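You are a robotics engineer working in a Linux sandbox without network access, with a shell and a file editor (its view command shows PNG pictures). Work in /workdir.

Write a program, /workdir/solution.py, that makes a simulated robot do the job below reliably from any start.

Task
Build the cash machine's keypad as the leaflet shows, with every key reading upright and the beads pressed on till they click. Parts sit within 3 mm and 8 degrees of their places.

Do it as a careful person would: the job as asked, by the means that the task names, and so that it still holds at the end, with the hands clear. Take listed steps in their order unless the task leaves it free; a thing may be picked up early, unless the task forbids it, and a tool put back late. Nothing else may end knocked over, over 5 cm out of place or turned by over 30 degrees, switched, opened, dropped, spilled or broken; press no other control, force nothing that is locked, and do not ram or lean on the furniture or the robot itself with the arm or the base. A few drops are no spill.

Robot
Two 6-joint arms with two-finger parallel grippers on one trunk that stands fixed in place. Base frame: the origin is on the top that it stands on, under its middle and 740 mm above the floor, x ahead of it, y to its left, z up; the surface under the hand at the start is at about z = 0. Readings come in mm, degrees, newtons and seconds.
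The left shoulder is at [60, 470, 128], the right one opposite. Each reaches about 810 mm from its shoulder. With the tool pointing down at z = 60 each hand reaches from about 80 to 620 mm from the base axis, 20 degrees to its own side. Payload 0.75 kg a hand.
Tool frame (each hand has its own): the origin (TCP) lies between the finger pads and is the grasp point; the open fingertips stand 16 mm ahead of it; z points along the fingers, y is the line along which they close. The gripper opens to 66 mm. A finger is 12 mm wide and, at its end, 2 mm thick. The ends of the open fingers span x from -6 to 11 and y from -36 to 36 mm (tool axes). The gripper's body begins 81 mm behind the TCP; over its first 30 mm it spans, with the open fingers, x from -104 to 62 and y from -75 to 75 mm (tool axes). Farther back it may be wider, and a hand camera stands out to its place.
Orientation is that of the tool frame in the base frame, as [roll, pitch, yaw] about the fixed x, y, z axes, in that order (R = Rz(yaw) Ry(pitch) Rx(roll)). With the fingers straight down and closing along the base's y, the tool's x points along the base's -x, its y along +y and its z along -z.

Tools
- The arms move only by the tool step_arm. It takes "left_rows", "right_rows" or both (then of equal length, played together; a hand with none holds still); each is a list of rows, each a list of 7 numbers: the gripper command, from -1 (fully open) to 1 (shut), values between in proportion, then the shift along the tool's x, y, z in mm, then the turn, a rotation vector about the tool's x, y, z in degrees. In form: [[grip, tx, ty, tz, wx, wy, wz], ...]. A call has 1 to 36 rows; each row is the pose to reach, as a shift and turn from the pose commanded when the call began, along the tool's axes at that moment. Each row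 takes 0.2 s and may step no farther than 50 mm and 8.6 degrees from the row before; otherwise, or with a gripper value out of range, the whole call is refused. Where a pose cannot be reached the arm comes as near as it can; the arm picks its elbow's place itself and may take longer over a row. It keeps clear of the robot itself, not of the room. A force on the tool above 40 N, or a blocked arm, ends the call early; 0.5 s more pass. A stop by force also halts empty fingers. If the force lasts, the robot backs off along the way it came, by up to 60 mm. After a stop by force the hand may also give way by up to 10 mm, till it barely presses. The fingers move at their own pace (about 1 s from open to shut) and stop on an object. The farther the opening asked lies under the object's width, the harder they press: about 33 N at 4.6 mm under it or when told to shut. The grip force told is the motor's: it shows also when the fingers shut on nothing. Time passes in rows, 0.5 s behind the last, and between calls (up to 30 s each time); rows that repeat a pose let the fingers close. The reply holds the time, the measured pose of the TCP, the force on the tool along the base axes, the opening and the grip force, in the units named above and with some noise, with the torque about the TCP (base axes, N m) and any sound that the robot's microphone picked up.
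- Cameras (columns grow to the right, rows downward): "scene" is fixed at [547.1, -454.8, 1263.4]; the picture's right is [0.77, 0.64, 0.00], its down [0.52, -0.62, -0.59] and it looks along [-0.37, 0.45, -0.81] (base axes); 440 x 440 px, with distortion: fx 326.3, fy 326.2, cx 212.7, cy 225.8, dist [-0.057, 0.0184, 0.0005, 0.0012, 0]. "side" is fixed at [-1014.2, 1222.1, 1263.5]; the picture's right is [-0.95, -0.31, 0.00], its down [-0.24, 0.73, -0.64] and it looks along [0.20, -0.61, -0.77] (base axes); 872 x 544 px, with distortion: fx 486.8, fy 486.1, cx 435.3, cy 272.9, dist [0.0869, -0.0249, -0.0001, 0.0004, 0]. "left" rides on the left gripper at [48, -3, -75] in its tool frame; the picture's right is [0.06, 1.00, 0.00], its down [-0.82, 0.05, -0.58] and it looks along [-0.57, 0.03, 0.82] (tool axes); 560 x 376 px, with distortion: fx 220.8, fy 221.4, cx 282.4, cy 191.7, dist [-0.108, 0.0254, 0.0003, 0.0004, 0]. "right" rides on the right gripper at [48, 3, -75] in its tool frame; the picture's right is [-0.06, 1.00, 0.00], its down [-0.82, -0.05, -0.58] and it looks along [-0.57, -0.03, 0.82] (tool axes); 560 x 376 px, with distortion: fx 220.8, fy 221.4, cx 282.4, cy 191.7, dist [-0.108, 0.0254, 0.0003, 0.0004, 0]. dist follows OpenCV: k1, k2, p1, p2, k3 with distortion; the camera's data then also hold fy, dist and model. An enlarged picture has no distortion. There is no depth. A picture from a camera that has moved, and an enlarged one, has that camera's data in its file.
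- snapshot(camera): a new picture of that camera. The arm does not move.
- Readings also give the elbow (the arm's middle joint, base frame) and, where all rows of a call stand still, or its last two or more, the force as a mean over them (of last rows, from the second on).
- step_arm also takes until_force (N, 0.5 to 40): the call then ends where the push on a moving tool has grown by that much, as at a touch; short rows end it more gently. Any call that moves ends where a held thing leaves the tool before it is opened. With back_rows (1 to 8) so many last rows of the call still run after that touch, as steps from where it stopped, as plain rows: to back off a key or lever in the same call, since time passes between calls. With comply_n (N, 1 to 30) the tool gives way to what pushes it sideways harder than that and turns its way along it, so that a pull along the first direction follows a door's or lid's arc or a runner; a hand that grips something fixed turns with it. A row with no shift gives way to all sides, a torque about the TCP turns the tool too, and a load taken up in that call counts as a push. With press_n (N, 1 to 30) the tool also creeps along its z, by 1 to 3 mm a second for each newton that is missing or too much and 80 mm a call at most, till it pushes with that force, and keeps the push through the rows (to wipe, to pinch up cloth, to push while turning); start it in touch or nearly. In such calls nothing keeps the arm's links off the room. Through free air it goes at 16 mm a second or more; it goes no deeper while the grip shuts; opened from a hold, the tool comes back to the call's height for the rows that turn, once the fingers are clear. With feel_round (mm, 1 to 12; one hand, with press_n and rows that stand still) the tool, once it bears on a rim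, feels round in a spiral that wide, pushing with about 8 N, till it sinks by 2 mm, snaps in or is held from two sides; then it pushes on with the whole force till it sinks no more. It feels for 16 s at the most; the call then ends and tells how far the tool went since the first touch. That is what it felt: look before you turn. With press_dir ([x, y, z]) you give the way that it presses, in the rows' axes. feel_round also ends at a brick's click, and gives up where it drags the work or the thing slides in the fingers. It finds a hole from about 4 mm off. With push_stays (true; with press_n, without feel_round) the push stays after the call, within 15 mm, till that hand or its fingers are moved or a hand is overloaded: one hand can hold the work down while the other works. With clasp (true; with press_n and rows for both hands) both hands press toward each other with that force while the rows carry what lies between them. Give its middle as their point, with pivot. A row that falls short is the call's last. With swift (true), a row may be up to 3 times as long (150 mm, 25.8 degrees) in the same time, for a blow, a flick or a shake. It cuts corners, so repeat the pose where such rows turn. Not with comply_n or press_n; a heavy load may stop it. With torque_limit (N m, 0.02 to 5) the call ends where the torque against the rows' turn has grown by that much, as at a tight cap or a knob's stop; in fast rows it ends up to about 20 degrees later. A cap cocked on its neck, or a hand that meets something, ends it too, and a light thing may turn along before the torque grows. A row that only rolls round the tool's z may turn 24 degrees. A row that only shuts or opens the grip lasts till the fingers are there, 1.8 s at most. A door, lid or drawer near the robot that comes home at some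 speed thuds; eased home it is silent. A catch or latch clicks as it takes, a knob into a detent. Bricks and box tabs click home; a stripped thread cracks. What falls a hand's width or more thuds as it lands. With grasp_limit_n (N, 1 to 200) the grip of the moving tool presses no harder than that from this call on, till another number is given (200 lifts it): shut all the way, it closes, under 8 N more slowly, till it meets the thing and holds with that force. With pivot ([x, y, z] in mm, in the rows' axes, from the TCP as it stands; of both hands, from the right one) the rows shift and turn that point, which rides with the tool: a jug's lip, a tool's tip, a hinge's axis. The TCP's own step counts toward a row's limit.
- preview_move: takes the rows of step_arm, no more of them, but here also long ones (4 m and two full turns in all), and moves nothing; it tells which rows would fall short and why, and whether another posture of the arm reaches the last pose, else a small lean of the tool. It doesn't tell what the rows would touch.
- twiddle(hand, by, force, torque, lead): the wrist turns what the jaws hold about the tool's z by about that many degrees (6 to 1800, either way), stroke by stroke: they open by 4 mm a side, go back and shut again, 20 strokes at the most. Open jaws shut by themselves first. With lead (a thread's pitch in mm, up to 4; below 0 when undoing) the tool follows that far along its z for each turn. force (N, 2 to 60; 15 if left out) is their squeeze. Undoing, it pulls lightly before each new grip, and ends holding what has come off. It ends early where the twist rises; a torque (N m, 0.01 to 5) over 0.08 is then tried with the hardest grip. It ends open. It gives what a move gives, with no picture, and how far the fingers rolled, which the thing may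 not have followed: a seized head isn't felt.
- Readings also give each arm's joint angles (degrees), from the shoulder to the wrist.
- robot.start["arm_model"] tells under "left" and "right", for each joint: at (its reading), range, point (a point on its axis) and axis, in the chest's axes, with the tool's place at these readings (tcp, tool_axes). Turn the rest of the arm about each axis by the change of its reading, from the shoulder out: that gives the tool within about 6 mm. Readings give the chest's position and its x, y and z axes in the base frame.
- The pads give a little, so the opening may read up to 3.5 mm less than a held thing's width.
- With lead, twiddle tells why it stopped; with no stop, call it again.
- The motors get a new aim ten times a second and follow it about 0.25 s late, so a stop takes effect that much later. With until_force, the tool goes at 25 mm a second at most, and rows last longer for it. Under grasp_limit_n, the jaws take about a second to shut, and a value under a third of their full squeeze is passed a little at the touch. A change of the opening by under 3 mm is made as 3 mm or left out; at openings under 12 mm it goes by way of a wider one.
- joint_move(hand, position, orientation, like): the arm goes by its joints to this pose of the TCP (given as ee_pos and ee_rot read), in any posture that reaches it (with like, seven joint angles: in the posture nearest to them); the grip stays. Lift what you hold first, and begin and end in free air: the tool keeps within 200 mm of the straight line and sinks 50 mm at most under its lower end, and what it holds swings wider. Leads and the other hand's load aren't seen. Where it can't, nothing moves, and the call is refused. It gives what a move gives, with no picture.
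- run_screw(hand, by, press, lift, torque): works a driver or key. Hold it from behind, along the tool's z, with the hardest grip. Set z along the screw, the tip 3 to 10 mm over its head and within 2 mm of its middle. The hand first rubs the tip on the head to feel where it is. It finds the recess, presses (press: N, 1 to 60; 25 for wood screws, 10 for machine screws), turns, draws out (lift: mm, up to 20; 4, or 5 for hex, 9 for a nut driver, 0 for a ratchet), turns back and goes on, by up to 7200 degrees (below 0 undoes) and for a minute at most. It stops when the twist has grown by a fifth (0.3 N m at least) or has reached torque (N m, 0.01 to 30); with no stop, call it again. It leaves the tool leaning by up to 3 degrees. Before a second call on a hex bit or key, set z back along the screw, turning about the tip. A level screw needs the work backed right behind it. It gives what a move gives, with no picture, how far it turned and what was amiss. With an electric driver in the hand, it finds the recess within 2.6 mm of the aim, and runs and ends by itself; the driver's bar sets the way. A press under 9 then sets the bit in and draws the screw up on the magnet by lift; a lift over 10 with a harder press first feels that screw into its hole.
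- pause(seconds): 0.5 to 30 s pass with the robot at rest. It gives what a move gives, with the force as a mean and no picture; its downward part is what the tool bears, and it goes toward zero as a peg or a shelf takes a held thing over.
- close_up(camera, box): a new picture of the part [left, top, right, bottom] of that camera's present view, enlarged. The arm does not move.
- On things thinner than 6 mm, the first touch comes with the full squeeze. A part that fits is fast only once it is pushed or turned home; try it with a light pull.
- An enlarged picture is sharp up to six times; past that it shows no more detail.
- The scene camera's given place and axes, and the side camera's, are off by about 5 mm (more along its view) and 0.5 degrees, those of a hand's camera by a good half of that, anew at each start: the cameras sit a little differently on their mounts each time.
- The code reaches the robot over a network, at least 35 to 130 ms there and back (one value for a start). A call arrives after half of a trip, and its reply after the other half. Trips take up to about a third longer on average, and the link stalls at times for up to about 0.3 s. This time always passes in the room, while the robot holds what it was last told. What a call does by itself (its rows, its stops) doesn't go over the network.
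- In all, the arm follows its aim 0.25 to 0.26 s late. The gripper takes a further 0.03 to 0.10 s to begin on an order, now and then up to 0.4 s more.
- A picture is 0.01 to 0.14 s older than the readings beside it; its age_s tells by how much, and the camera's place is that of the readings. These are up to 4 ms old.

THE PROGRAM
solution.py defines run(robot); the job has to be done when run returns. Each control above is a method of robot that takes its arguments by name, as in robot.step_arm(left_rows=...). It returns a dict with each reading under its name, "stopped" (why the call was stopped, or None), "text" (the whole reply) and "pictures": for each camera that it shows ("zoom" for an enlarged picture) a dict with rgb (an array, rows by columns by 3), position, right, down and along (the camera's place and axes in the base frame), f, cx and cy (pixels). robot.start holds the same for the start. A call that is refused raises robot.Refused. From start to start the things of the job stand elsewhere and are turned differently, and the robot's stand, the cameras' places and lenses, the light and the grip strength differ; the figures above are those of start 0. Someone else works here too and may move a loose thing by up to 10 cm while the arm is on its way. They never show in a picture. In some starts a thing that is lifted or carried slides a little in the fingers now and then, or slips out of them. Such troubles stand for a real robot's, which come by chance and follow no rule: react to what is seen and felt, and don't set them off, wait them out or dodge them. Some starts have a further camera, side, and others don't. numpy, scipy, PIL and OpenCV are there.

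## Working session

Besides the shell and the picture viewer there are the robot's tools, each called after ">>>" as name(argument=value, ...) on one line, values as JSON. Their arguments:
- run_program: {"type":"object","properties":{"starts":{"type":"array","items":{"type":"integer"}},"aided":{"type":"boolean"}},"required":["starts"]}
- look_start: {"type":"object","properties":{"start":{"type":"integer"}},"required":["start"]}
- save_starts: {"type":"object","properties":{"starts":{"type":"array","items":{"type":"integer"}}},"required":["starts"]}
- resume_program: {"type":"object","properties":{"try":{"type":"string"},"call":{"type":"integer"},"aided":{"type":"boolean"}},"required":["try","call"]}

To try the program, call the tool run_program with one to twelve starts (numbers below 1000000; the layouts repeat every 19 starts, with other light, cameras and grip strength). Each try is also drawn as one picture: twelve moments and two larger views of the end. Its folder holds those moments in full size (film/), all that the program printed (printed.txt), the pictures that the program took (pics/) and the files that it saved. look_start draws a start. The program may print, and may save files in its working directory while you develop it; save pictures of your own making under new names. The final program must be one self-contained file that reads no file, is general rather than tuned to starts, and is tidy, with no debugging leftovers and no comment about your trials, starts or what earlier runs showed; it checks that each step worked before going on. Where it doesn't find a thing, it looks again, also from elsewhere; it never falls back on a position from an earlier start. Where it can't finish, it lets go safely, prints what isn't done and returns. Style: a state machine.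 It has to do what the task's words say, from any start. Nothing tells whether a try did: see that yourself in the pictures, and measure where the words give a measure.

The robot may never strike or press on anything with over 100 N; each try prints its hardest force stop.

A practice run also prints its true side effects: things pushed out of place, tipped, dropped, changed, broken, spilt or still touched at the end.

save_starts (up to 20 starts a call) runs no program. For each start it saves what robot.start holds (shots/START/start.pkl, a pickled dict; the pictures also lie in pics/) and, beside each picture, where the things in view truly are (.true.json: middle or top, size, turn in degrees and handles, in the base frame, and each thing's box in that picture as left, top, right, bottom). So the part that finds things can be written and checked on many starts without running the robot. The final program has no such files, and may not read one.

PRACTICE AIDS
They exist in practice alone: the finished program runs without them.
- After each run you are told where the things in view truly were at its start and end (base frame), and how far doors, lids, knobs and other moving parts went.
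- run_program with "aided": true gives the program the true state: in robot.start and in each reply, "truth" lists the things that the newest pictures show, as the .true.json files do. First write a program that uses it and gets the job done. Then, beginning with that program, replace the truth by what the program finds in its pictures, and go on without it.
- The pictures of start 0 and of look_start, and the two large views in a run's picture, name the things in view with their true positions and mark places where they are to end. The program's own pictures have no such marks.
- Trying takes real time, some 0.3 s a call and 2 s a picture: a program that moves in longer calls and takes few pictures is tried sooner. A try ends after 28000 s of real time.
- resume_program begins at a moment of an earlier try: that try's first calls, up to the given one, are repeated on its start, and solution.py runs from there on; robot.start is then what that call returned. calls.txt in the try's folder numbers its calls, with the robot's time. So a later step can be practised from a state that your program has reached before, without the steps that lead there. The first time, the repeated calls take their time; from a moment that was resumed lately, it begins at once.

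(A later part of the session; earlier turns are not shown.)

```bash
cd /workdir; ls runs/033_start763 | head; tail -32 runs/033_start763/calls.txt | cut -c1-220; ls runs/033_start763/pics | tail -8; grep -n "move cancel" runs/0{25,28,29,30,32}_start{3,231,212,22}/log.txt 2>/dev/null | cut -c1-170
```

```text
calls.txt
film
film.png
pics
printed.txt
solution.py
717 1025.7 s step_arm
718 1028.2 s step_arm
719 1028.3 s snapshot
720 1028.5 s close_up
721 1029.9 s step_arm
722 1034.6 s step_arm
723 1038.3 s step_arm
724 1038.4 s snapshot
725 1038.6 s close_up
726 1040.6 s step_arm
727 1042.5 s step_arm
728 1043.9 s step_arm
729 1045.4 s step_arm
730 1046.8 s step_arm
731 1048.7 s step_arm
732 1048.8 s snapshot
733 1049.1 s close_up
734 1050.2 s step_arm
735 1052.1 s step_arm
736 1052.2 s snapshot
737 1052.4 s close_up
738 1054.0 s step_arm
739 1055.4 s step_arm
740 1057.1 s step_arm
741 1057.2 s snapshot
742 1057.4 s close_up
743 1059.5 s step_arm
744 1060.9 s step_arm
745 1062.4 s step_arm
746 1063.6 s step_arm
747 1064.9 s step_arm
748 1067.2 s step_arm
793_right.json
793_right.png
794_zoom.json
794_zoom.png
798_right.json
798_right.png
799_zoom.json
799_zoom.png
runs/025_start212/log.txt:1123: move cancel right final cost 25.24 lean 20.00 5.03 gaps 7 5 caution 1.00
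runs/030_start231/log.txt:1610: move cancel right final cost 26.90 lean 20.00 6.69 gaps 7 5 caution 1.00
```

View /workdir/runs/033_start763/film.png

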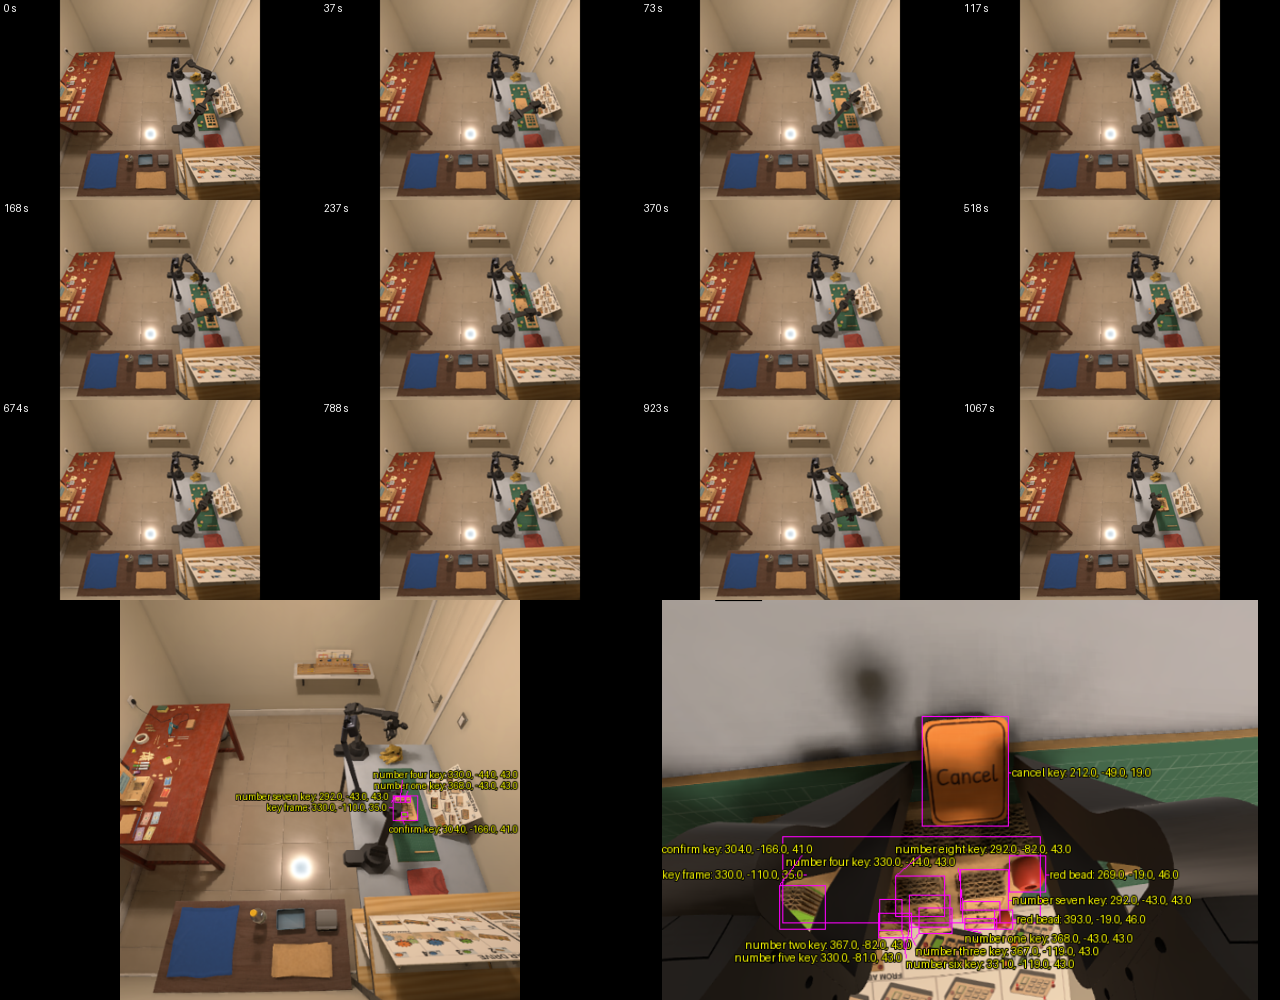

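```bash
cd /workdir; ls; wc -l src/*.py; cat src/i_plan.py
```

```text
dev
pics
runs
shots
solution.py
src
start0
v
    93 src/a_geom.py
    62 src/b_kin.py
   215 src/c_view.py
   300 src/d_arm.py
   151 src/e_edges.py
    96 src/f_parts.py
   349 src/g_find.py
   124 src/g_search.py
   350 src/h_bench.py
    74 src/i_plan.py
    91 src/j_hands.py
   221 src/k_grasp.py
   184 src/l_scout.py
   463 src/m_job.py
  2773 total

# ---------------------------------------------------------------- planning ways and viewpoints

TRAVEL_FLOOR, UNKNOWN_FLOOR = 30.0, 130.0
STANDOFF = 40.0
# Room kept beside the hand, under it at the ends of a way and in its middle, and the millimetres a row that this allows.
BERTHS = [(15, 24, 30, 24), (12, 11, 28, 36), (12, 11, 11, 16), (7, 7, 7, 12), (3, 3, 3, 10)]


@functools.lru_cache(maxsize=256)
def hand_points(opening):
    """Points on the fingertips, and on the rest of the hand."""
    return (finger_points(opening, (0, 3, 6, 10, 15, 21, 28)),
            np.concatenate([finger_points(opening, (36, 45, 55, 66, 78)), HAND_BODY]))


def route(arm, goal, terrain, load, floor):
    """Legs of a joint path that keeps the hand and its load over the terrain, and the speed for them."""
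    points = np.concatenate([*hand_points(arm.opening), load])
    end = arm.joints(goal)[0]
    count = int(max(np.abs(end - arm.q)[:3].max() / 1.3, np.abs(end - arm.q)[3:].max() / 6)) + 3
    readings = [tool_at(arm.side, q) for q in np.linspace(arm.q, end, count)]
    errors = [arm.calibration.error(reading) for reading in readings]
    tools = np.array([nudged(reading, error) for reading, error in zip(readings, errors)])
    tools[:, 2, 3] = np.linspace(tools[0, 2, 3], tools[-1, 2, 3], count)
    strides = [norm(step[3:5]) + norm(step[:3]) for step in map(step_to, tools[1:], tools)]
    way = np.r_[0, np.cumsum(strides)]
    bulge = np.sin(np.linspace(0, np.pi, count))[:, None].clip(0) ** 0.7
    inward = unit((SHOULDER[arm.side] - tools[count // 2, :3, 3]) * (1, 1, 0))
    bulky = len(load) and np.ptp(load, axis=0).max() > 80
    for spread, at_ends, midway, speed in BERTHS[0 if bulky else 1:]:
        margin, ways = np.minimum(at_ends + 0.25 * np.minimum(way, way[-1] - way), midway), []
        for detour in (0 * X, -45 * X, 45 * X, 50 * inward, -100 * X, 120 * inward):
            places = tools[:, :3, 3] + bulge * detour
            swept = np.einsum("nij,mj->nmi", tools[:, :3, :3], points) + places[:, None]
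            need = places[:, 2] + np.maximum(margin - terrain.clearance(swept, spread, floor), 0)
            lift = (need - places[:, 2] - 0.6 * np.abs(way[:, None] - way)).max(1).clip(0)
            places[:, 2] += lift
            ways.append((lift.max() + 0.3 * norm(detour), places))
        for _, places in sorted(ways, key=lambda option: option[0]):
            readings = np.array([nudged(pose(place, tool[:3, :3]), -error) for place, tool, error in zip(places, tools, errors)])
            path, stretch = joints_for(arm.side, readings)
            rooms, guards = room(arm.side, path, stretch), foot_room(arm.side, readings)
            least = min(0.0, rooms[0] if places[0, 2] < tools[0, 2, 3] + 1 else 0.0) - 0.7
            if rooms.min() > least and guards.min() > min(20, *foot_room(arm.side, tools[[0, -1]])) - 6 \
                    and np.abs(np.diff(path, axis=0)).max() < 45:
                legs = [list(np.linspace(arm.q, path[0], 5)[1:]), list(path[1:]), list(np.linspace(path[-1], end, 5)[1:])]
                if places[-1, 2] < tools[-1, 2, 3] + 4:
                    legs[1:] = [legs[1] + [end]]
                log('   berth', spread, midway, round(way[-1]))  #dbg
                return legs if places[0, 2] > tools[0, 2, 3] + 4 else legs[1:], min(speed, 24) if len(load) else speed
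    raise Trouble("no free way for the %s arm" % arm.side)


def viewpoints(arms, point, terrain, toward, busy, nearest):
    """Arms and tool poses from which a camera sees the point well, the best first.
    The camera lies in the direction toward, or steeply above."""
    options = []
    for arm, yaw, lean in itertools.product(arms, range(0, 360, 30), (-20, 0, 20, 35)):
        axes = turn(Z * yaw) @ turn(Y * -lean) @ DOWN
        for aside, distance in ((0, 75), (-50, 70), (40, 75), (0, 125), (-70, 120), (-100, 190), (0, 200)):
            tool = pose(point - axes @ (aside, 0, distance), axes)
            q, stretch = joints_for(arm.side, tool)
            if distance >= nearest and room(arm.side, q, stretch) > 0 and foot_room(arm.side, tool) > 25:
                sight = apply(tool, arm.mount[:3, 3]) - point
                off = abs(angle(sight, Z) - 20) if toward is None else angle(sight, toward)
                cost = off + 0.12 * norm(sight) + 0.05 * np.abs(q - arm.q).max() + 0.1 * abs(lean)
                options.append((cost + (0 if arm is busy else 12), arm, tool))
    points = np.concatenate(hand_points(FULL_OPENING))
    for _, arm, tool in sorted(options, key=lambda option: option[0]):
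        ray = np.linspace(point + 10 * Z, apply(tool, arm.mount[:3, 3]), 12)[3:]
        if terrain.clearance(apply(tool, points), 12, TRAVEL_FLOOR) > 14 and terrain.clearance(ray, 0) > 0 \
                and arm.room(tool) > 2:
            yield arm, tool
```

```bash
cd /workdir; cat src/j_hands.py; cat src/b_kin.py
```

```text
# ---------------------------------------------------------------- moving and looking

class Hands:
    """Both arms at the bench. One works while the other waits aside."""

    SURVEY = [(140, 330, -12), (245, 330, 0), (335, 330, 0), (400, 330, 12),
              (400, 110, 12), (335, 110, 0), (245, 110, 0), (150, 120, -12)]

    def __init__(self, robot, bench):
        self.link, self.bench = Link(robot), bench
        self.arms = [Arm(self.link, side) for side in ("left", "right")]
        self.busy = None

    def travel(self, arm, goal, load=np.zeros((0, 3)), terrain=None):
        if self.busy is not arm:
            self.rest()
        self.busy = arm
        floor = UNKNOWN_FLOOR if self.bench.base is None else TRAVEL_FLOOR
        legs, speed = route(arm, goal, terrain or self.bench.terrain(), load, floor)
        for leg in legs:
            arm.follow(leg, speed)

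    def park(self, arm):
        self.busy = arm
        self.travel(arm, pose((270, arm.sign * 410, 210), DOWN))
        self.busy = None

    def rest(self):
        if self.busy:
            self.park(self.busy)

    def withdraw(self):
        """Draws the working hand back along its fingers, as far as it can go."""
        for distance in (STANDOFF, STANDOFF / 2):
            goal = self.busy.tool @ pose(-Z * distance)
            if self.busy.room(goal) > 0:
                self.busy.slide(goal, 8)
                return

    def glance(self, arm, screens=()):
        """A whole picture, which also tells where the hand truly is. The screens are what the hand holds."""
        view = arm.picture()
        before = arm.tool  #dbg
        view.registered = self.bench.register(arm, arm.reading, view, grid_pose(view))
        if view.registered and self.bench.unexplained.any():
            self.bench.carve(view)
        if not view.registered:
            self.bench.register_by_plate(arm, view, screens)
        log('   glance', arm.side, view.registered, step_to(arm.tool, before), arm.q.round())  #dbg
        return view

    def survey(self, spin):
        """Pictures of the whole bench from above, the hands turned by spin; the first ones also calibrate the cameras."""
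        shots = []
        for arm in sorted(self.arms, key=lambda arm: arm is not self.busy):
            self.park(arm)
            arm.open()
        for arm in self.arms:
            mine = []
            for x, y, lean in self.SURVEY:
                with contextlib.suppress(Trouble):
                    self.travel(arm, pose((x, arm.sign * y, 230), turn(Y * -lean) @ turn(Z * spin * arm.sign) @ DOWN))
                view = arm.picture()
                mine.append((arm, arm.reading, view))
            arm.mounted = arm.mounted or fit_mount(arm, [view for _, _, view in mine])
            shots += mine
        for arm, reading, view in shots:
            view.camera = arm.calibration.true(reading) @ arm.mount
        views = [view for _, _, view in shots]
        grids = [grid_pose(view) for view in views]
        if self.bench.lines is None:
            self.bench.anchor(views, grids)
        for shot, grid in zip(shots, grids):
            shot[2].registered = self.bench.register(*shot, grid)
        for arm, reading, view in shots:
            if not view.registered:
                view.camera = arm.calibration.true(reading) @ arm.mount
        return views

    def look_at(self, point, radius, toward=None, nearest=0):
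        """Goes where a camera sees the point well; returns a whole picture and an enlarged one."""
        terrain = self.bench.terrain()
        for arm, tool in itertools.islice(viewpoints(self.arms, point, terrain, toward, self.busy, nearest), 4):
            try:
                self.travel(arm, tool, terrain=terrain)
            except Trouble:
                continue
            arm.open()
            return self.glance(arm), arm.picture(point, radius)
        raise Trouble("no way to look at a spot")

# ---------------------------------------------------------------- arm kinematics

SHOULDER = {"left": np.array([60.0, 470, 128]), "right": np.array([60.0, -470, 128])}
UPPER_ARM = np.array([60.0, 0, 300])
FOREARM = 300.0
HAND = 199.7
REACH = 597.0
JOINT_LOW = np.array([-120.0, -80, 5, -100, 12, -171])
JOINT_HIGH = np.array([120.0, 66, 165, 100, 122, 171])
JOINT_STIFFNESS = np.array([5000.0, 5000, 6200, 3000, 3000, 3000])
WAIST_LIMIT = 75.0
FOOT_GUARD = np.array([(0.0, 0, 2, 124), (-76, 0, -141, 152), (0, 34, -51, 153), (0, -34, -51, 153)])
DOWN = np.diag([-1.0, 1, -1])
FLANGE = turn(Y * -90) @ DOWN


def links(side, q):
    """Axis and a point on it for each joint, and the tool's pose."""
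    waist = turn(Z * q[0])
    elbow = SHOULDER[side] + waist @ turn(Y * q[1]) @ UPPER_ARM
    forearm = waist @ turn(Y * (q[1] + q[2] - 90))
    wrist = elbow + forearm[:, 0] * FOREARM
    rolled = forearm @ turn(X * q[3])
    axes = rolled @ turn(Y * q[4]) @ turn(X * q[5]) @ FLANGE
    joints = [(Z, SHOULDER[side]), (waist[:, 1], SHOULDER[side]), (waist[:, 1], elbow),
              (forearm[:, 0], wrist), (rolled[:, 1], wrist), (axes[:, 2], wrist)]
    return joints, pose(wrist + HAND * axes[:, 2], axes)


def tool_at(side, q):
    return links(side, q)[1]


def joints_for(side, tool):
    """Elbow-up joint angles for a tool pose (or an array of them), and how far the wrist is from the shoulder."""
    x, y, z = np.moveaxis(tool[..., :3, 3] - HAND * tool[..., :3, 2] - SHOULDER[side], -1, 0)
    upper, stretch = norm(UPPER_ARM), np.sqrt(x * x + y * y + z * z)
    span = np.clip(stretch, 20.0, upper + FOREARM - 1e-3)
    waist, rise = np.arctan2(y, x), np.arctan2(z, np.hypot(x, y))
    at_shoulder = np.arccos((upper ** 2 + span ** 2 - FOREARM ** 2) / (2 * upper * span))
    pitch = np.arccos((FOREARM ** 2 + span ** 2 - upper ** 2) / (2 * FOREARM * span)) - rise
    shoulder = np.pi / 2 - rise - at_shoulder - math.atan2(UPPER_ARM[0], UPPER_ARM[2])
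    rows = np.moveaxis(tool[..., :3, :3] @ FLANGE.T, (-2, -1), (0, 1))
    outward, across = np.cos(waist) * rows[0] + np.sin(waist) * rows[1], np.cos(waist) * rows[1] - np.sin(waist) * rows[0]
    along, up = np.cos(pitch) * outward - np.sin(pitch) * rows[2], np.sin(pitch) * outward + np.cos(pitch) * rows[2]
    angles = (waist, shoulder, pitch + np.pi / 2 - shoulder,
              np.arctan2(across[0], -up[0]), np.arccos(np.clip(along[0], -1, 1)), np.arctan2(along[1], along[2]))
    return np.degrees(np.stack(angles, -1)), stretch


def room(side, q, stretch):
    """Degrees (or the like) that postures keep from the arm's limits; negative beyond them."""
    joints = np.minimum(q - JOINT_LOW, JOINT_HIGH - q).min(-1)
    waist = WAIST_LIMIT + np.sign(SHOULDER[side][1]) * q[..., 0]
    return np.minimum(np.minimum(joints, waist), (REACH - stretch) / 3)


def foot_room(side, tool):
    """Roughly how far hands keep from the zone that the robot guards round the arm's own foot."""
    foot = np.einsum("...ij,...i->...j", tool[..., :3, :3], (*SHOULDER[side][:2], 27) - tool[..., :3, 3])
    return (np.linalg.norm(foot[..., None, :] - FOOT_GUARD[:, :3], axis=-1) - FOOT_GUARD[:, 3]).min(-1)
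```

```bash
cd /workdir; cat src/m_job.py
```

```text
# ---------------------------------------------------------------- carrying a part

class Hold:
    """A part between the fingers, and how it sits there."""

    SLIDES = [(0, 0, 0, 0, 0, 4), (0, 0, 0, 4, 0, 0), (0, 0, 0, -4, 0, 0), (0, 12, 0, 0, 0, 0), (0, -12, 0, 0, 0, 0),
              (0, 0, 0, 0, 0, 8), (0, 0, 0, 0, 0, -4)]

    def __init__(self, hands, part, stance, in_hand):
        self.hands, self.part, self.arm, self.origin = hands, part, stance.arm, stance
        self.exact = part.kind not in ("frame", "stick") and is_level(part.kind, stance.frame)
        squared = step_to(in_hand @ stance.grasp.tool @ pose(Z * TIP), pose(Z * TIP)) * (0, 1, 0, 1, 0, 1)
        self.in_hand = nudged(pose(Z * TIP), squared) @ pose(-Z * TIP) @ inverse(stance.grasp.tool)

    @property
    def frame(self):
        return self.arm.tool @ self.in_hand

    @property
    def width(self):
        return self.origin.grasp.width

    def tool_for(self, frame):
        return frame @ inverse(self.in_hand)

    def look(self):
        """Measures how the part sits in the fingers; returns the views, a whole and an enlarged one."""
        kind, axes = self.part.kind, np.kron(np.eye(2), self.arm.tool[:3, :3])
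        views = [self.hands.glance(self.arm, self.part.solids(self.frame)), self.arm.picture(self.frame[:3, 3], HALF[kind][0] + 22)]
        used = [view if kind == "frame" else view.masked(None) for view in views_of(kind, views)]
        fit = self._unslid(used) if kind == "stick" else self._unmoved(used) if self.exact else None
        if fit is None or fit.support < 0.75:
            spreads = np.diag([1.0, 4, 1.0, 2.5, 0.8, 2.0])
            free = refit(used, kind, self.frame, axes @ spreads ** 2 @ axes.T, self.SLIDES @ axes.T)
            if free and (fit is None or free.support > fit.support + 0.15):
                fit, self.exact = free, False
        if fit is None:
            raise Trouble("the %s does not sit in the fingers as it should" % kind)
        self.in_hand = inverse(self.arm.tool) @ fit.pose
        log('   in hand', step_to(self.in_hand @ self.origin.grasp.tool, np.eye(4)))  #dbg
        return views

    def _unmoved(self, views):
        """Fit of a small part that sits as it was taken: its tilt and its distance from the camera, which one
        picture tells badly, are kept. None if it has moved."""
        sight = unit(self.frame[:3, 3] - views[-1].eye)
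        closing = self.arm.tool[:3, 1]
        prior = np.eye(6)
        prior[:3, :3] -= 0.97 * np.outer(closing, closing)
        prior[3:, 3:] -= 0.999 * np.outer(sight, sight)
        fit = refit(views, self.part.kind, self.frame, prior, ())
        return fit if fit and norm(step_to(fit.pose, self.frame)[3:]) < 1.2 else None

    def _unslid(self, views):
        """Fit of the stick if its end is still where it was; a wide search may take the pocket's rim for that end."""
        def ends(view, frame):
            edges = part_edges("stick")(view, frame)
            return edges[np.abs(edges.along[:, 1]) > 0.7]

        fit = fit_edges(views, self.frame, part_edges("stick"), (1,) * 6, (1.2, 0.8, 0.5))
        log('   unslid', fit.support, fit_edges(views, fit.pose, ends, (0.02,) * 6, (0.8,)).support, step_to(fit.pose, self.frame))  #dbg
        show(views[-1], "stick", fit.pose)  #dbg
        return fit if fit.support > 0.85 and fit_edges(views, fit.pose, ends, (0.02,) * 6, (0.8,)).support > 0.7 else None

    def carry(self, frame):
        load = apply(self.in_hand, load_points(self.part.kind))
        self.hands.travel(self.arm, self.tool_for(frame), load, self.hands.bench.terrain(self.part))

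    def clearances(self, frame):
        """How far the fingertips and the rest of the hand are over the bench when the part has a pose."""
        terrain, tool = self.hands.bench.terrain(self.part), self.tool_for(frame)
        return [terrain.clearance(apply(tool, points), spread) for points, spread in zip(hand_points(self.width), (0, 3))]

    def set_down(self, stance):
        """Brings the part to rest as a stance has it; or tilted, if it has so turned in the fingers that the hand would not fit."""
        frame = stance.frame
        if self.clearances(frame)[1] < 2:
            frame = stance.tool @ self.in_hand
            frame = shifted(frame, Z * (lowest(self.part.kind, stance.frame) - lowest(self.part.kind, frame)))
        self.carry(shifted(frame, 20 * Z))
        with contextlib.suppress(Trouble):
            self.look()
        self.arm.settle(self.tool_for(shifted(frame, 0.5 * Z)), 4.0, 1.0, 3)

    def lift(self):
        """Raises the part straight up and makes sure that it came along."""
        self.arm.slide(shifted(self.arm.tool, 22 * Z), 8)
        self.look()

    def lower(self):
        """Lowers the part onto whatever is under it."""
        gap = self.hands.bench.terrain(self.part).clearance(apply(self.frame, load_points(self.part.kind)), 0)
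        self.arm.slide(shifted(self.arm.tool, -max(gap, 0) * Z), 6)


def views_of(kind, views):
    """Of a whole picture and an enlarged one, those that serve to fit a kind of part."""
    return views if kind in ("frame", "stick") else views[1:]


# ---------------------------------------------------------------- the job

ENTRY = {"switch": RECESS_DEPTH, "stick": RECESS_DEPTH, "frame": PEG_HEIGHT, "bead": PEG_HEIGHT - FRAME_THICKNESS,
         "key": FRAME_THICKNESS, "confirm": FRAME_THICKNESS, "cancel": FRAME_THICKNESS}
ASIDE = [(0, 0), (0, 0), (0, 0), (0.9, 0), (-0.9, 0), (0, 0.9), (0, -0.9), (1, 1), (-1, -1), (1, -1), (-1, 1),
         (1.7, 0), (-1.7, 0), (0, 1.7), (0, -1.7), (0, 0)]


class State(enum.Enum):
    SURVEY, CHOOSE, PICK, STAGE, SEAT, PRESS, CHECK, DIAGNOSE, REVIEW, RECOVER, END = range(11)


class Job:
    """The state machine. Each state's method does one step, checks it, and names the next state."""

    def __init__(self, robot):
        self.bench = Bench()
        self.hands = Hands(robot, self.bench)
        self.scout = Scout(self.hands, self.bench)
        self.attempts = collections.Counter()
        self.failed = []
        self.losses = 0
        self.clicked = set()
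        self.step = self.part = self.move = self.stance = self.hold = None

    def run(self, state=State.SURVEY):
        """Steps through the states. However the job ends, the hands let go and are parked."""
        while state is not State.END:
            checkpoint(self, state)  #dbg
            try:
                state = getattr(self, state.name.lower())()
            except Exception as trouble:
                print("Trouble at %s: %s" % (self.step or "the start", trouble))
                log('TROUBLE', trouble if isinstance(trouble, Trouble) else __import__('traceback').format_exc())  #dbg
                state = State.RECOVER if self.allowed("recovery", 30) else State.END
        for action in ([self.hold.lower, self.let_go] if self.hold else []) + [self.hands.rest]:
                action()
        print("Not done: " + ", ".join(self.undone()) if self.undone() else "The keypad is built.")
        log('UNDONE', self.undone())  #dbg

    @property
    def arm(self):
        return self.move.pick.arm

    def allowed(self, what, limit):
        self.attempts[what] += 1
        return self.attempts[what] <= limit

    def unseated(self):
        seated = {part.name for part in self.bench.parts if part.seated}
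        return [name for name in ORDER if name not in seated]

    def undone(self):
        silent = [name for name in ORDER if kind_of(name) == "bead" and name not in self.clicked | set(self.unseated())]
        return self.unseated() + [name + " (no click was heard)" for name in silent]

    def survey(self):
        """Charts the bench and finds the parts that are not known."""
        if not self.allowed(("survey", self.step), 5):
            return State.END
        self.stance = None
        if not self.scout.survey():
            return State.SURVEY
        self.scout.inspect_leads()
        if self.losses or self.attempts["survey", self.step] > 2:
            self.scout.inspect_keypad()
        return State.CHOOSE

    def choose(self):
        """Plans the next move of the first part in the leaflet that is not seated."""
        self.stance = None
        if not self.unseated():
            return State.REVIEW
        self.step = self.unseated()[0]
        if self.scout.missing() and self.allowed(("search", self.losses), 1):
            return State.SURVEY
        self.bench.fallen = None
        if not self.allowed(self.step, 20):
            return State.END
        kind, seat = kind_of(self.step), self.bench.base @ seat_of(self.step)
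        loose = [part for part in self.bench.parts if part.kind == kind and not part.seated]
        parts = [part for part in loose if part.name == self.step or kind == "bead"]
        if not parts:
            parts, seat = [part for part in loose if part.name is None], None
        strays = [part for part in self.bench.parts if not part.seated and self.bench.on_keypad(part.place)]
        if strays:
            parts, seat = (strays[:1], seat) if strays[0] in parts else (strays[:1], None)
        for caution in (1.0, 0.7, 0.45, 0.2, 0.0):
            plan = functools.partial(Planner, self.hands.arms, self.bench, failed=self.failed, caution=caution)
            moves = [(move, part) for part in parts if (move := plan(part).move(seat))] or self.clearing_moves(plan, parts, seat)
            if moves:
                self.move, self.part = min(moves, key=lambda option: option[0].cost)
                log(' move', self.step, self.arm.side, 'final' if self.move.final else self.move.put.frame[:3, 3], 'cost', self.move.cost, 'lean', self.move.pick.grasp.lean, angle(self.move.pick.tool[:3, 2], -Z), 'gaps', self.move.pick.gap, self.move.put.gap, 'caution', caution)  #dbg
                return State.PICK
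        log('NO MOVE', self.step, [part.place for part in parts])  #dbg
        for part in parts:
            self.bench.parts.remove(part)
        return State.SURVEY

    def clearing_moves(self, plan, parts, seat):
        """A move that takes a neighbour away, where the neighbours are what keeps the hand from a part."""
        for part in parts:
            near = sorted((other for other in self.bench.parts if not other.seated and other.kind != "frame"
                           and 0 < norm(other.place - part.place) < 100), key=lambda other: norm(other.place - part.place))
            needed = next((count for count in range(1, len(near) + 1) if plan(part, gone=near[:count]).move(seat)), 0)
            for other in reversed(near[:needed]):
                if move := plan(other, avoid=part.place).move(None):
                    return [(move, other)]
        return []

    def lose(self, part, fell=False):
        self.losses += 1
        self.scout.relocate(part, fell)
        return State.CHOOSE

    def pick(self):
        """Looks at the part once more, takes it and lifts it."""
        arm, part = self.arm, self.part
        stance = self.stance = self.move.pick
        arm.set_opening(stance.opening)
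        self.hands.travel(arm, stance.tool @ pose(-Z * STANDOFF))
        views = [self.hands.glance(arm), arm.picture(part.place, HALF[part.kind][0] + 22)]
        frame = fit_lying(views_of(part.kind, views), part.kind, stance.frame, self.bench.levels(part.place))
        if frame is None:
            return self.lose(part)
        if part.kind in PEN_INSET and frame[2, 2] > 0.8:
            score, name, upright = read_face(views[1], frame, part.kind)
            log('   read', name, score)  #dbg
            if score > 0.75 and (name != part.name or norm(step_to(upright, frame)) > 1):
                self.bench.parts.remove(part)
                self.scout.add(Part(part.kind, upright, name))
                return State.CHOOSE
        change = step_to(frame, stance.frame)
        part.pose = stance.frame = frame
        if (norm(change[3:]) > 5 or norm(change[:3]) > 8) and self.allowed(("replan", part), 2):
            return State.CHOOSE
        self.attempts["replan", part] = 0
        self.close_in(stance)
        in_hand = inverse(arm.tool) @ frame
        arm.set_opening(0)
        log('   shut', arm.opening, stance.grasp.width)  #dbg
        if not -4 < arm.opening - stance.grasp.width < 2:
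            arm.set_opening(stance.opening)
            raise Trouble("the fingers did not close on the %s" % part.kind)
        self.hold = Hold(self.hands, part, stance, in_hand)
        if part.kind == "frame":
            self.bench.suspect(part.solids()[0])
        self.hold.lift()
        self.stance = self.move.put
        return State.SEAT if self.move.final else State.STAGE

    def close_in(self, stance):
        """Brings the open fingers round a part; where they meet something, once more and less wide."""
        arm = stance.arm
        for narrow in (False, True):
            arm.settle(stance.tool @ pose(-Z * 16), 1.5, 3, 2, 10)
            if narrow:
                stance.gap = 2.3
                arm.set_opening(stance.opening)
            arm.settle(stance.tool, 1.0, 1.0, 7)
            miss = step_to(arm.tool @ pose(Z * TIP), stance.tool @ pose(Z * TIP))
            log('   at grasp', miss)  #dbg
            if norm(miss[3:5]) < 3.5 and miss[5] < 3.5:
                return
        raise Trouble("something is in the fingers' way")

    def let_go(self, stance=None):
        """Opens the fingers as far as a stance has room for, and draws them back."""
        hold, self.hold = self.hold, None
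        hold.part.pose = hold.frame
        hold.arm.set_opening((stance or hold.origin).opening)
        self.hands.withdraw()

    def stage(self):
        """Leaves the part on a free spot of the mat, from where another grasp or the other hand can go on."""
        part, frame = self.part, self.move.put.frame
        self.hold.set_down(self.move.put)
        log('   staged', step_to(self.hold.frame, frame))  #dbg
        if self.hold.frame[2, 3] > frame[2, 3] + 7:
            self.bench.suspect(apply(frame, CORNERS * (HALF[part.kind] + 15)))
            raise Trouble("the spot for the %s is not free" % part.kind)
        self.let_go(self.move.put)
        frame = pose(part.place, levelled(frame)[:3, :3])
        part.pose = shifted(frame, Z * (MAT_TOP - lowest(part.kind, frame)))
        if part.kind == "key" and part.name is None:
            self.scout.relocate(part)
        return State.CHOOSE

    def find_seat(self, views, name, screens):
        """A seat's pose as the views show it, from the edges of the frame or the base that the screens do not hide."""
        if name == "frame":
            return self.bench.base @ seat_of(name)
        fit = self.bench.fit_plate(views, screens, (0.1, 0.1, 0.4, 1.5, 1.5, 0.5), (2.5, 1.5, 0.8, 0.5))
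        plate = fit.pose if fit else self.bench.top_plate()[0]
        if name in RECESSES:
            return plate @ seat_of(name)
        if views[0].registered and fit and fit.support > 0.85 and norm((plate - self.bench.base)[:2, 3]) < 2.5:
            self.bench.part("frame").pose = flat(*plate[:2, 3], BASE_TOP + HALF["frame"][2], yaw_of(plate))
        return (self.bench.base if kind_of(name) == "bead" else plate @ inverse(seat_of("frame"))) @ seat_of(name)

    def line_up(self, offset):
        """Brings the held part to an offset from its seat; returns the seat's pose."""
        hold = self.hold
        for _ in range(3):
            views = hold.look()
            seat = self.find_seat(views, self.step, self.part.solids(hold.frame))
            goal = hold.tool_for(shifted(seat, offset))
            miss = step_to(goal, self.arm.tool)
            log('   miss', miss)  #dbg
            if self.arm.room(goal) < -1:
                raise Trouble("the arm cannot hold the %s level over its seat" % self.part.kind)
            self.arm.settle(goal, 0.45 if self.part.kind in ("switch", "stick", "frame") else 0.6, 2.5, 6)
            log('   settled', step_to(goal, self.arm.tool))  #dbg
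            if norm(miss[:3]) < 1.5 and norm(miss[3:5]) < 3:
                break
        return seat

    def seat(self):
        """Lowers the part into its seat; where it stays on the rim, it is lifted and tried a little aside."""
        arm, hold, kind = self.arm, self.hold, self.part.kind
        hover, push = Z * (ENTRY[kind] + 4), Z * (2.5 if kind in ("switch", "stick", "bead") else -0.3)
        seat = self.bench.base @ seat_of(self.step)
        if hold.clearances(seat)[0] < 0.2:
            raise Trouble("the fingers sit too low on the %s" % kind)
        hold.carry(shifted(seat, hover + 5 * Z))
        self.hands.link.clicked, stops = False, []
        for aside in ASIDE:
            seat = self.line_up(hover + (*aside, 0))
            arm.slide(hold.tool_for(shifted(seat, (*aside, 0) - push)), 4, True)
            log('   down', step_to(seat, hold.frame), arm.force)  #dbg
            stops.append(hold.frame[2, 3] - seat[2, 3])
            if stops[-1] < (np.clip(max(stops) - 2.1, 1.0, 2.5) if kind in RECESSES else 0.45 * ENTRY[kind]):
                break
            arm.slide(hold.tool_for(shifted(seat, hover)), 4)
        else:
            raise Trouble("the %s does not go into its seat" % kind)
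        if kind == "bead":
            return State.PRESS
        self.let_go(self.move.put)
        return State.CHECK

    def press(self):
        """Pushes a bead home while it is held, or with the fingertips if it has been left without a click."""
        arm, held = self.arm, self.hold is not None
        if not held:
            axes = self.move.put.tool[:3, :3]
            touch = np.array([np.clip(-40 * axes[2, 0], -4.5, 4.5), 0, TIP])
            tool = pose(apply(self.bench.base @ seat_of(self.step), Z * (HALF["bead"][2] + 2)) - axes @ touch, axes)
            self.hands.travel(arm, shifted(tool, 25 * Z))
            arm.set_opening(2 * BORE)
            self.hands.glance(arm)
            arm.settle(shifted(tool, 4 * Z), 0.7, 2.5)
            arm.slide(tool, 4, True)
        arm.push(26 if held else 32)
        if held:
            self.let_go(self.move.put)
        else:
            self.hands.withdraw()
            arm.set_opening(self.move.put.opening)
        return State.CHECK

    def measure(self, part, name):
        """Whether a part lies in a seat, and its pose (None if it is not seen there). It is looked at from where
        the hand is and, if that leaves doubt, from two more sides."""
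        arm, kind, seat = self.hands.busy, part.kind, self.bench.base @ seat_of(name)
        radius, lenient, seen = HALF[kind][0] + 22, self.attempts["misfit", name] > 1, []
        for look in range(3):
            if look:
                toward = turn(Z * 120) @ unit((seen[-1].eye - seat[:3, 3]) * (1, 1, 0)) + 1.7 * Z
                views = self.hands.look_at(seat[:3, 3], radius, toward)
            else:
                views = [self.hands.glance(arm), arm.picture(seat[:3, 3], radius)]
            correction = seat @ inverse(self.find_seat(views, name, part.solids(seat)))
            for view in views_of(kind, views):
                view.camera = correction @ view.camera
                seen.append(view)
            fit = refit(seen, kind, seat, (4, 4, 3, 2, 2, 2.5), sunk=0.0 if kind in ("frame", "bead") else ENTRY[kind] + 5)
            if fit:
                error = step_to(fit.pose, seat)
                log('CHECK', name, look, error)  #dbg
                height = 1.3 if kind in RECESSES and not lenient else 2.6
                if norm(error[:3]) < (7 if lenient or kind == "bead" else 4.5) and norm(error[3:5]) < 2.4 and error[5] < height:
                    return True, fit.pose
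        return False, fit and fit.pose

    def check(self):
        """Makes sure that the part which was just left lies in its seat."""
        part, seat = self.part, self.bench.base @ seat_of(self.step)
        sits, frame = self.measure(part, self.step)
        if part.kind == "bead" and self.hands.link.clicked:
            self.clicked.add(self.step)
        elif not sits:
            self.attempts["misfit", self.step] += 1
            if frame is None:
                return self.lose(part, True)
            part.pose = frame
            return State.CHOOSE
        elif part.kind == "bead":
            part.pose = seat
            return State.DIAGNOSE
        return self.accept(flat(*frame[:2, 3], seat[2, 3], yaw_of(frame)) if part.kind == "frame" else seat)

    def accept(self, frame):
        self.part.pose, self.part.name, self.part.seated = frame, self.step, True
        return State.CHOOSE

    def diagnose(self):
        """A bead that gave no click is pressed again, unless its narrow end is down: then it has to be turned over."""
        part = self.part
        evidence = self.scout.look_for_top(part.pose, unit((part.place - self.bench.base[:3, 3]) * (1, 1, 0)) + 0.35 * Z)
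        log('   narrow end', evidence)  #dbg
        if evidence > -0.04 and self.allowed(("press", self.move.put), 2):
            return State.PRESS
        if evidence < 0.04 and self.allowed(("turn", self.step), 2):
            part.pose = part.pose @ OVER
            return State.CHOOSE
        return self.accept(part.pose)

    def review(self):
        """Looks at every key once more; one that has been disturbed is seated anew."""
        if not self.allowed("review", 3):
            return State.END
        for name in reversed(KEY_SEATS):
            part = self.bench.part(name)
            if norm((self.hands.busy.tool[:3, 3] - part.place)[:2]) > 45:
                self.hands.look_at(part.place, 35)
            sits, frame = self.measure(part, name)
            if not sits:
                part.seated = False
                if frame is None:
                    return self.lose(part, True)
                part.pose = frame
                return State.CHOOSE
        return State.END

    def recover(self):
        """Frees the hand after a step went wrong: a part that is still held goes back, one that fell is looked for."""
        hold, stance, self.stance = self.hold, self.stance, None
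        if hold:
            hold.arm.set_opening(0)
            log('   recover', hold.arm.opening, hold.frame[:3, 3])  #dbg
            if hold.arm.opening < 8:
                hold.part.pose, self.hold = hold.frame, None
                self.hands.withdraw()
                return self.lose(hold.part, True)
            if self.allowed(hold, 1):
                hold.lift()
                hold.set_down(hold.origin)
            elif self.allowed(hold, 3):
                hold.lower()
            self.let_go()
        elif self.hands.busy:
            self.hands.withdraw()
        self.failed += [stance] if stance else []
        if stance and not self.allowed(("trouble", self.part), 2):
            return self.lose(self.part)
        return State.SURVEY if self.bench.base is None else State.CHOOSE


def run(robot):
    Job(robot).run()
```

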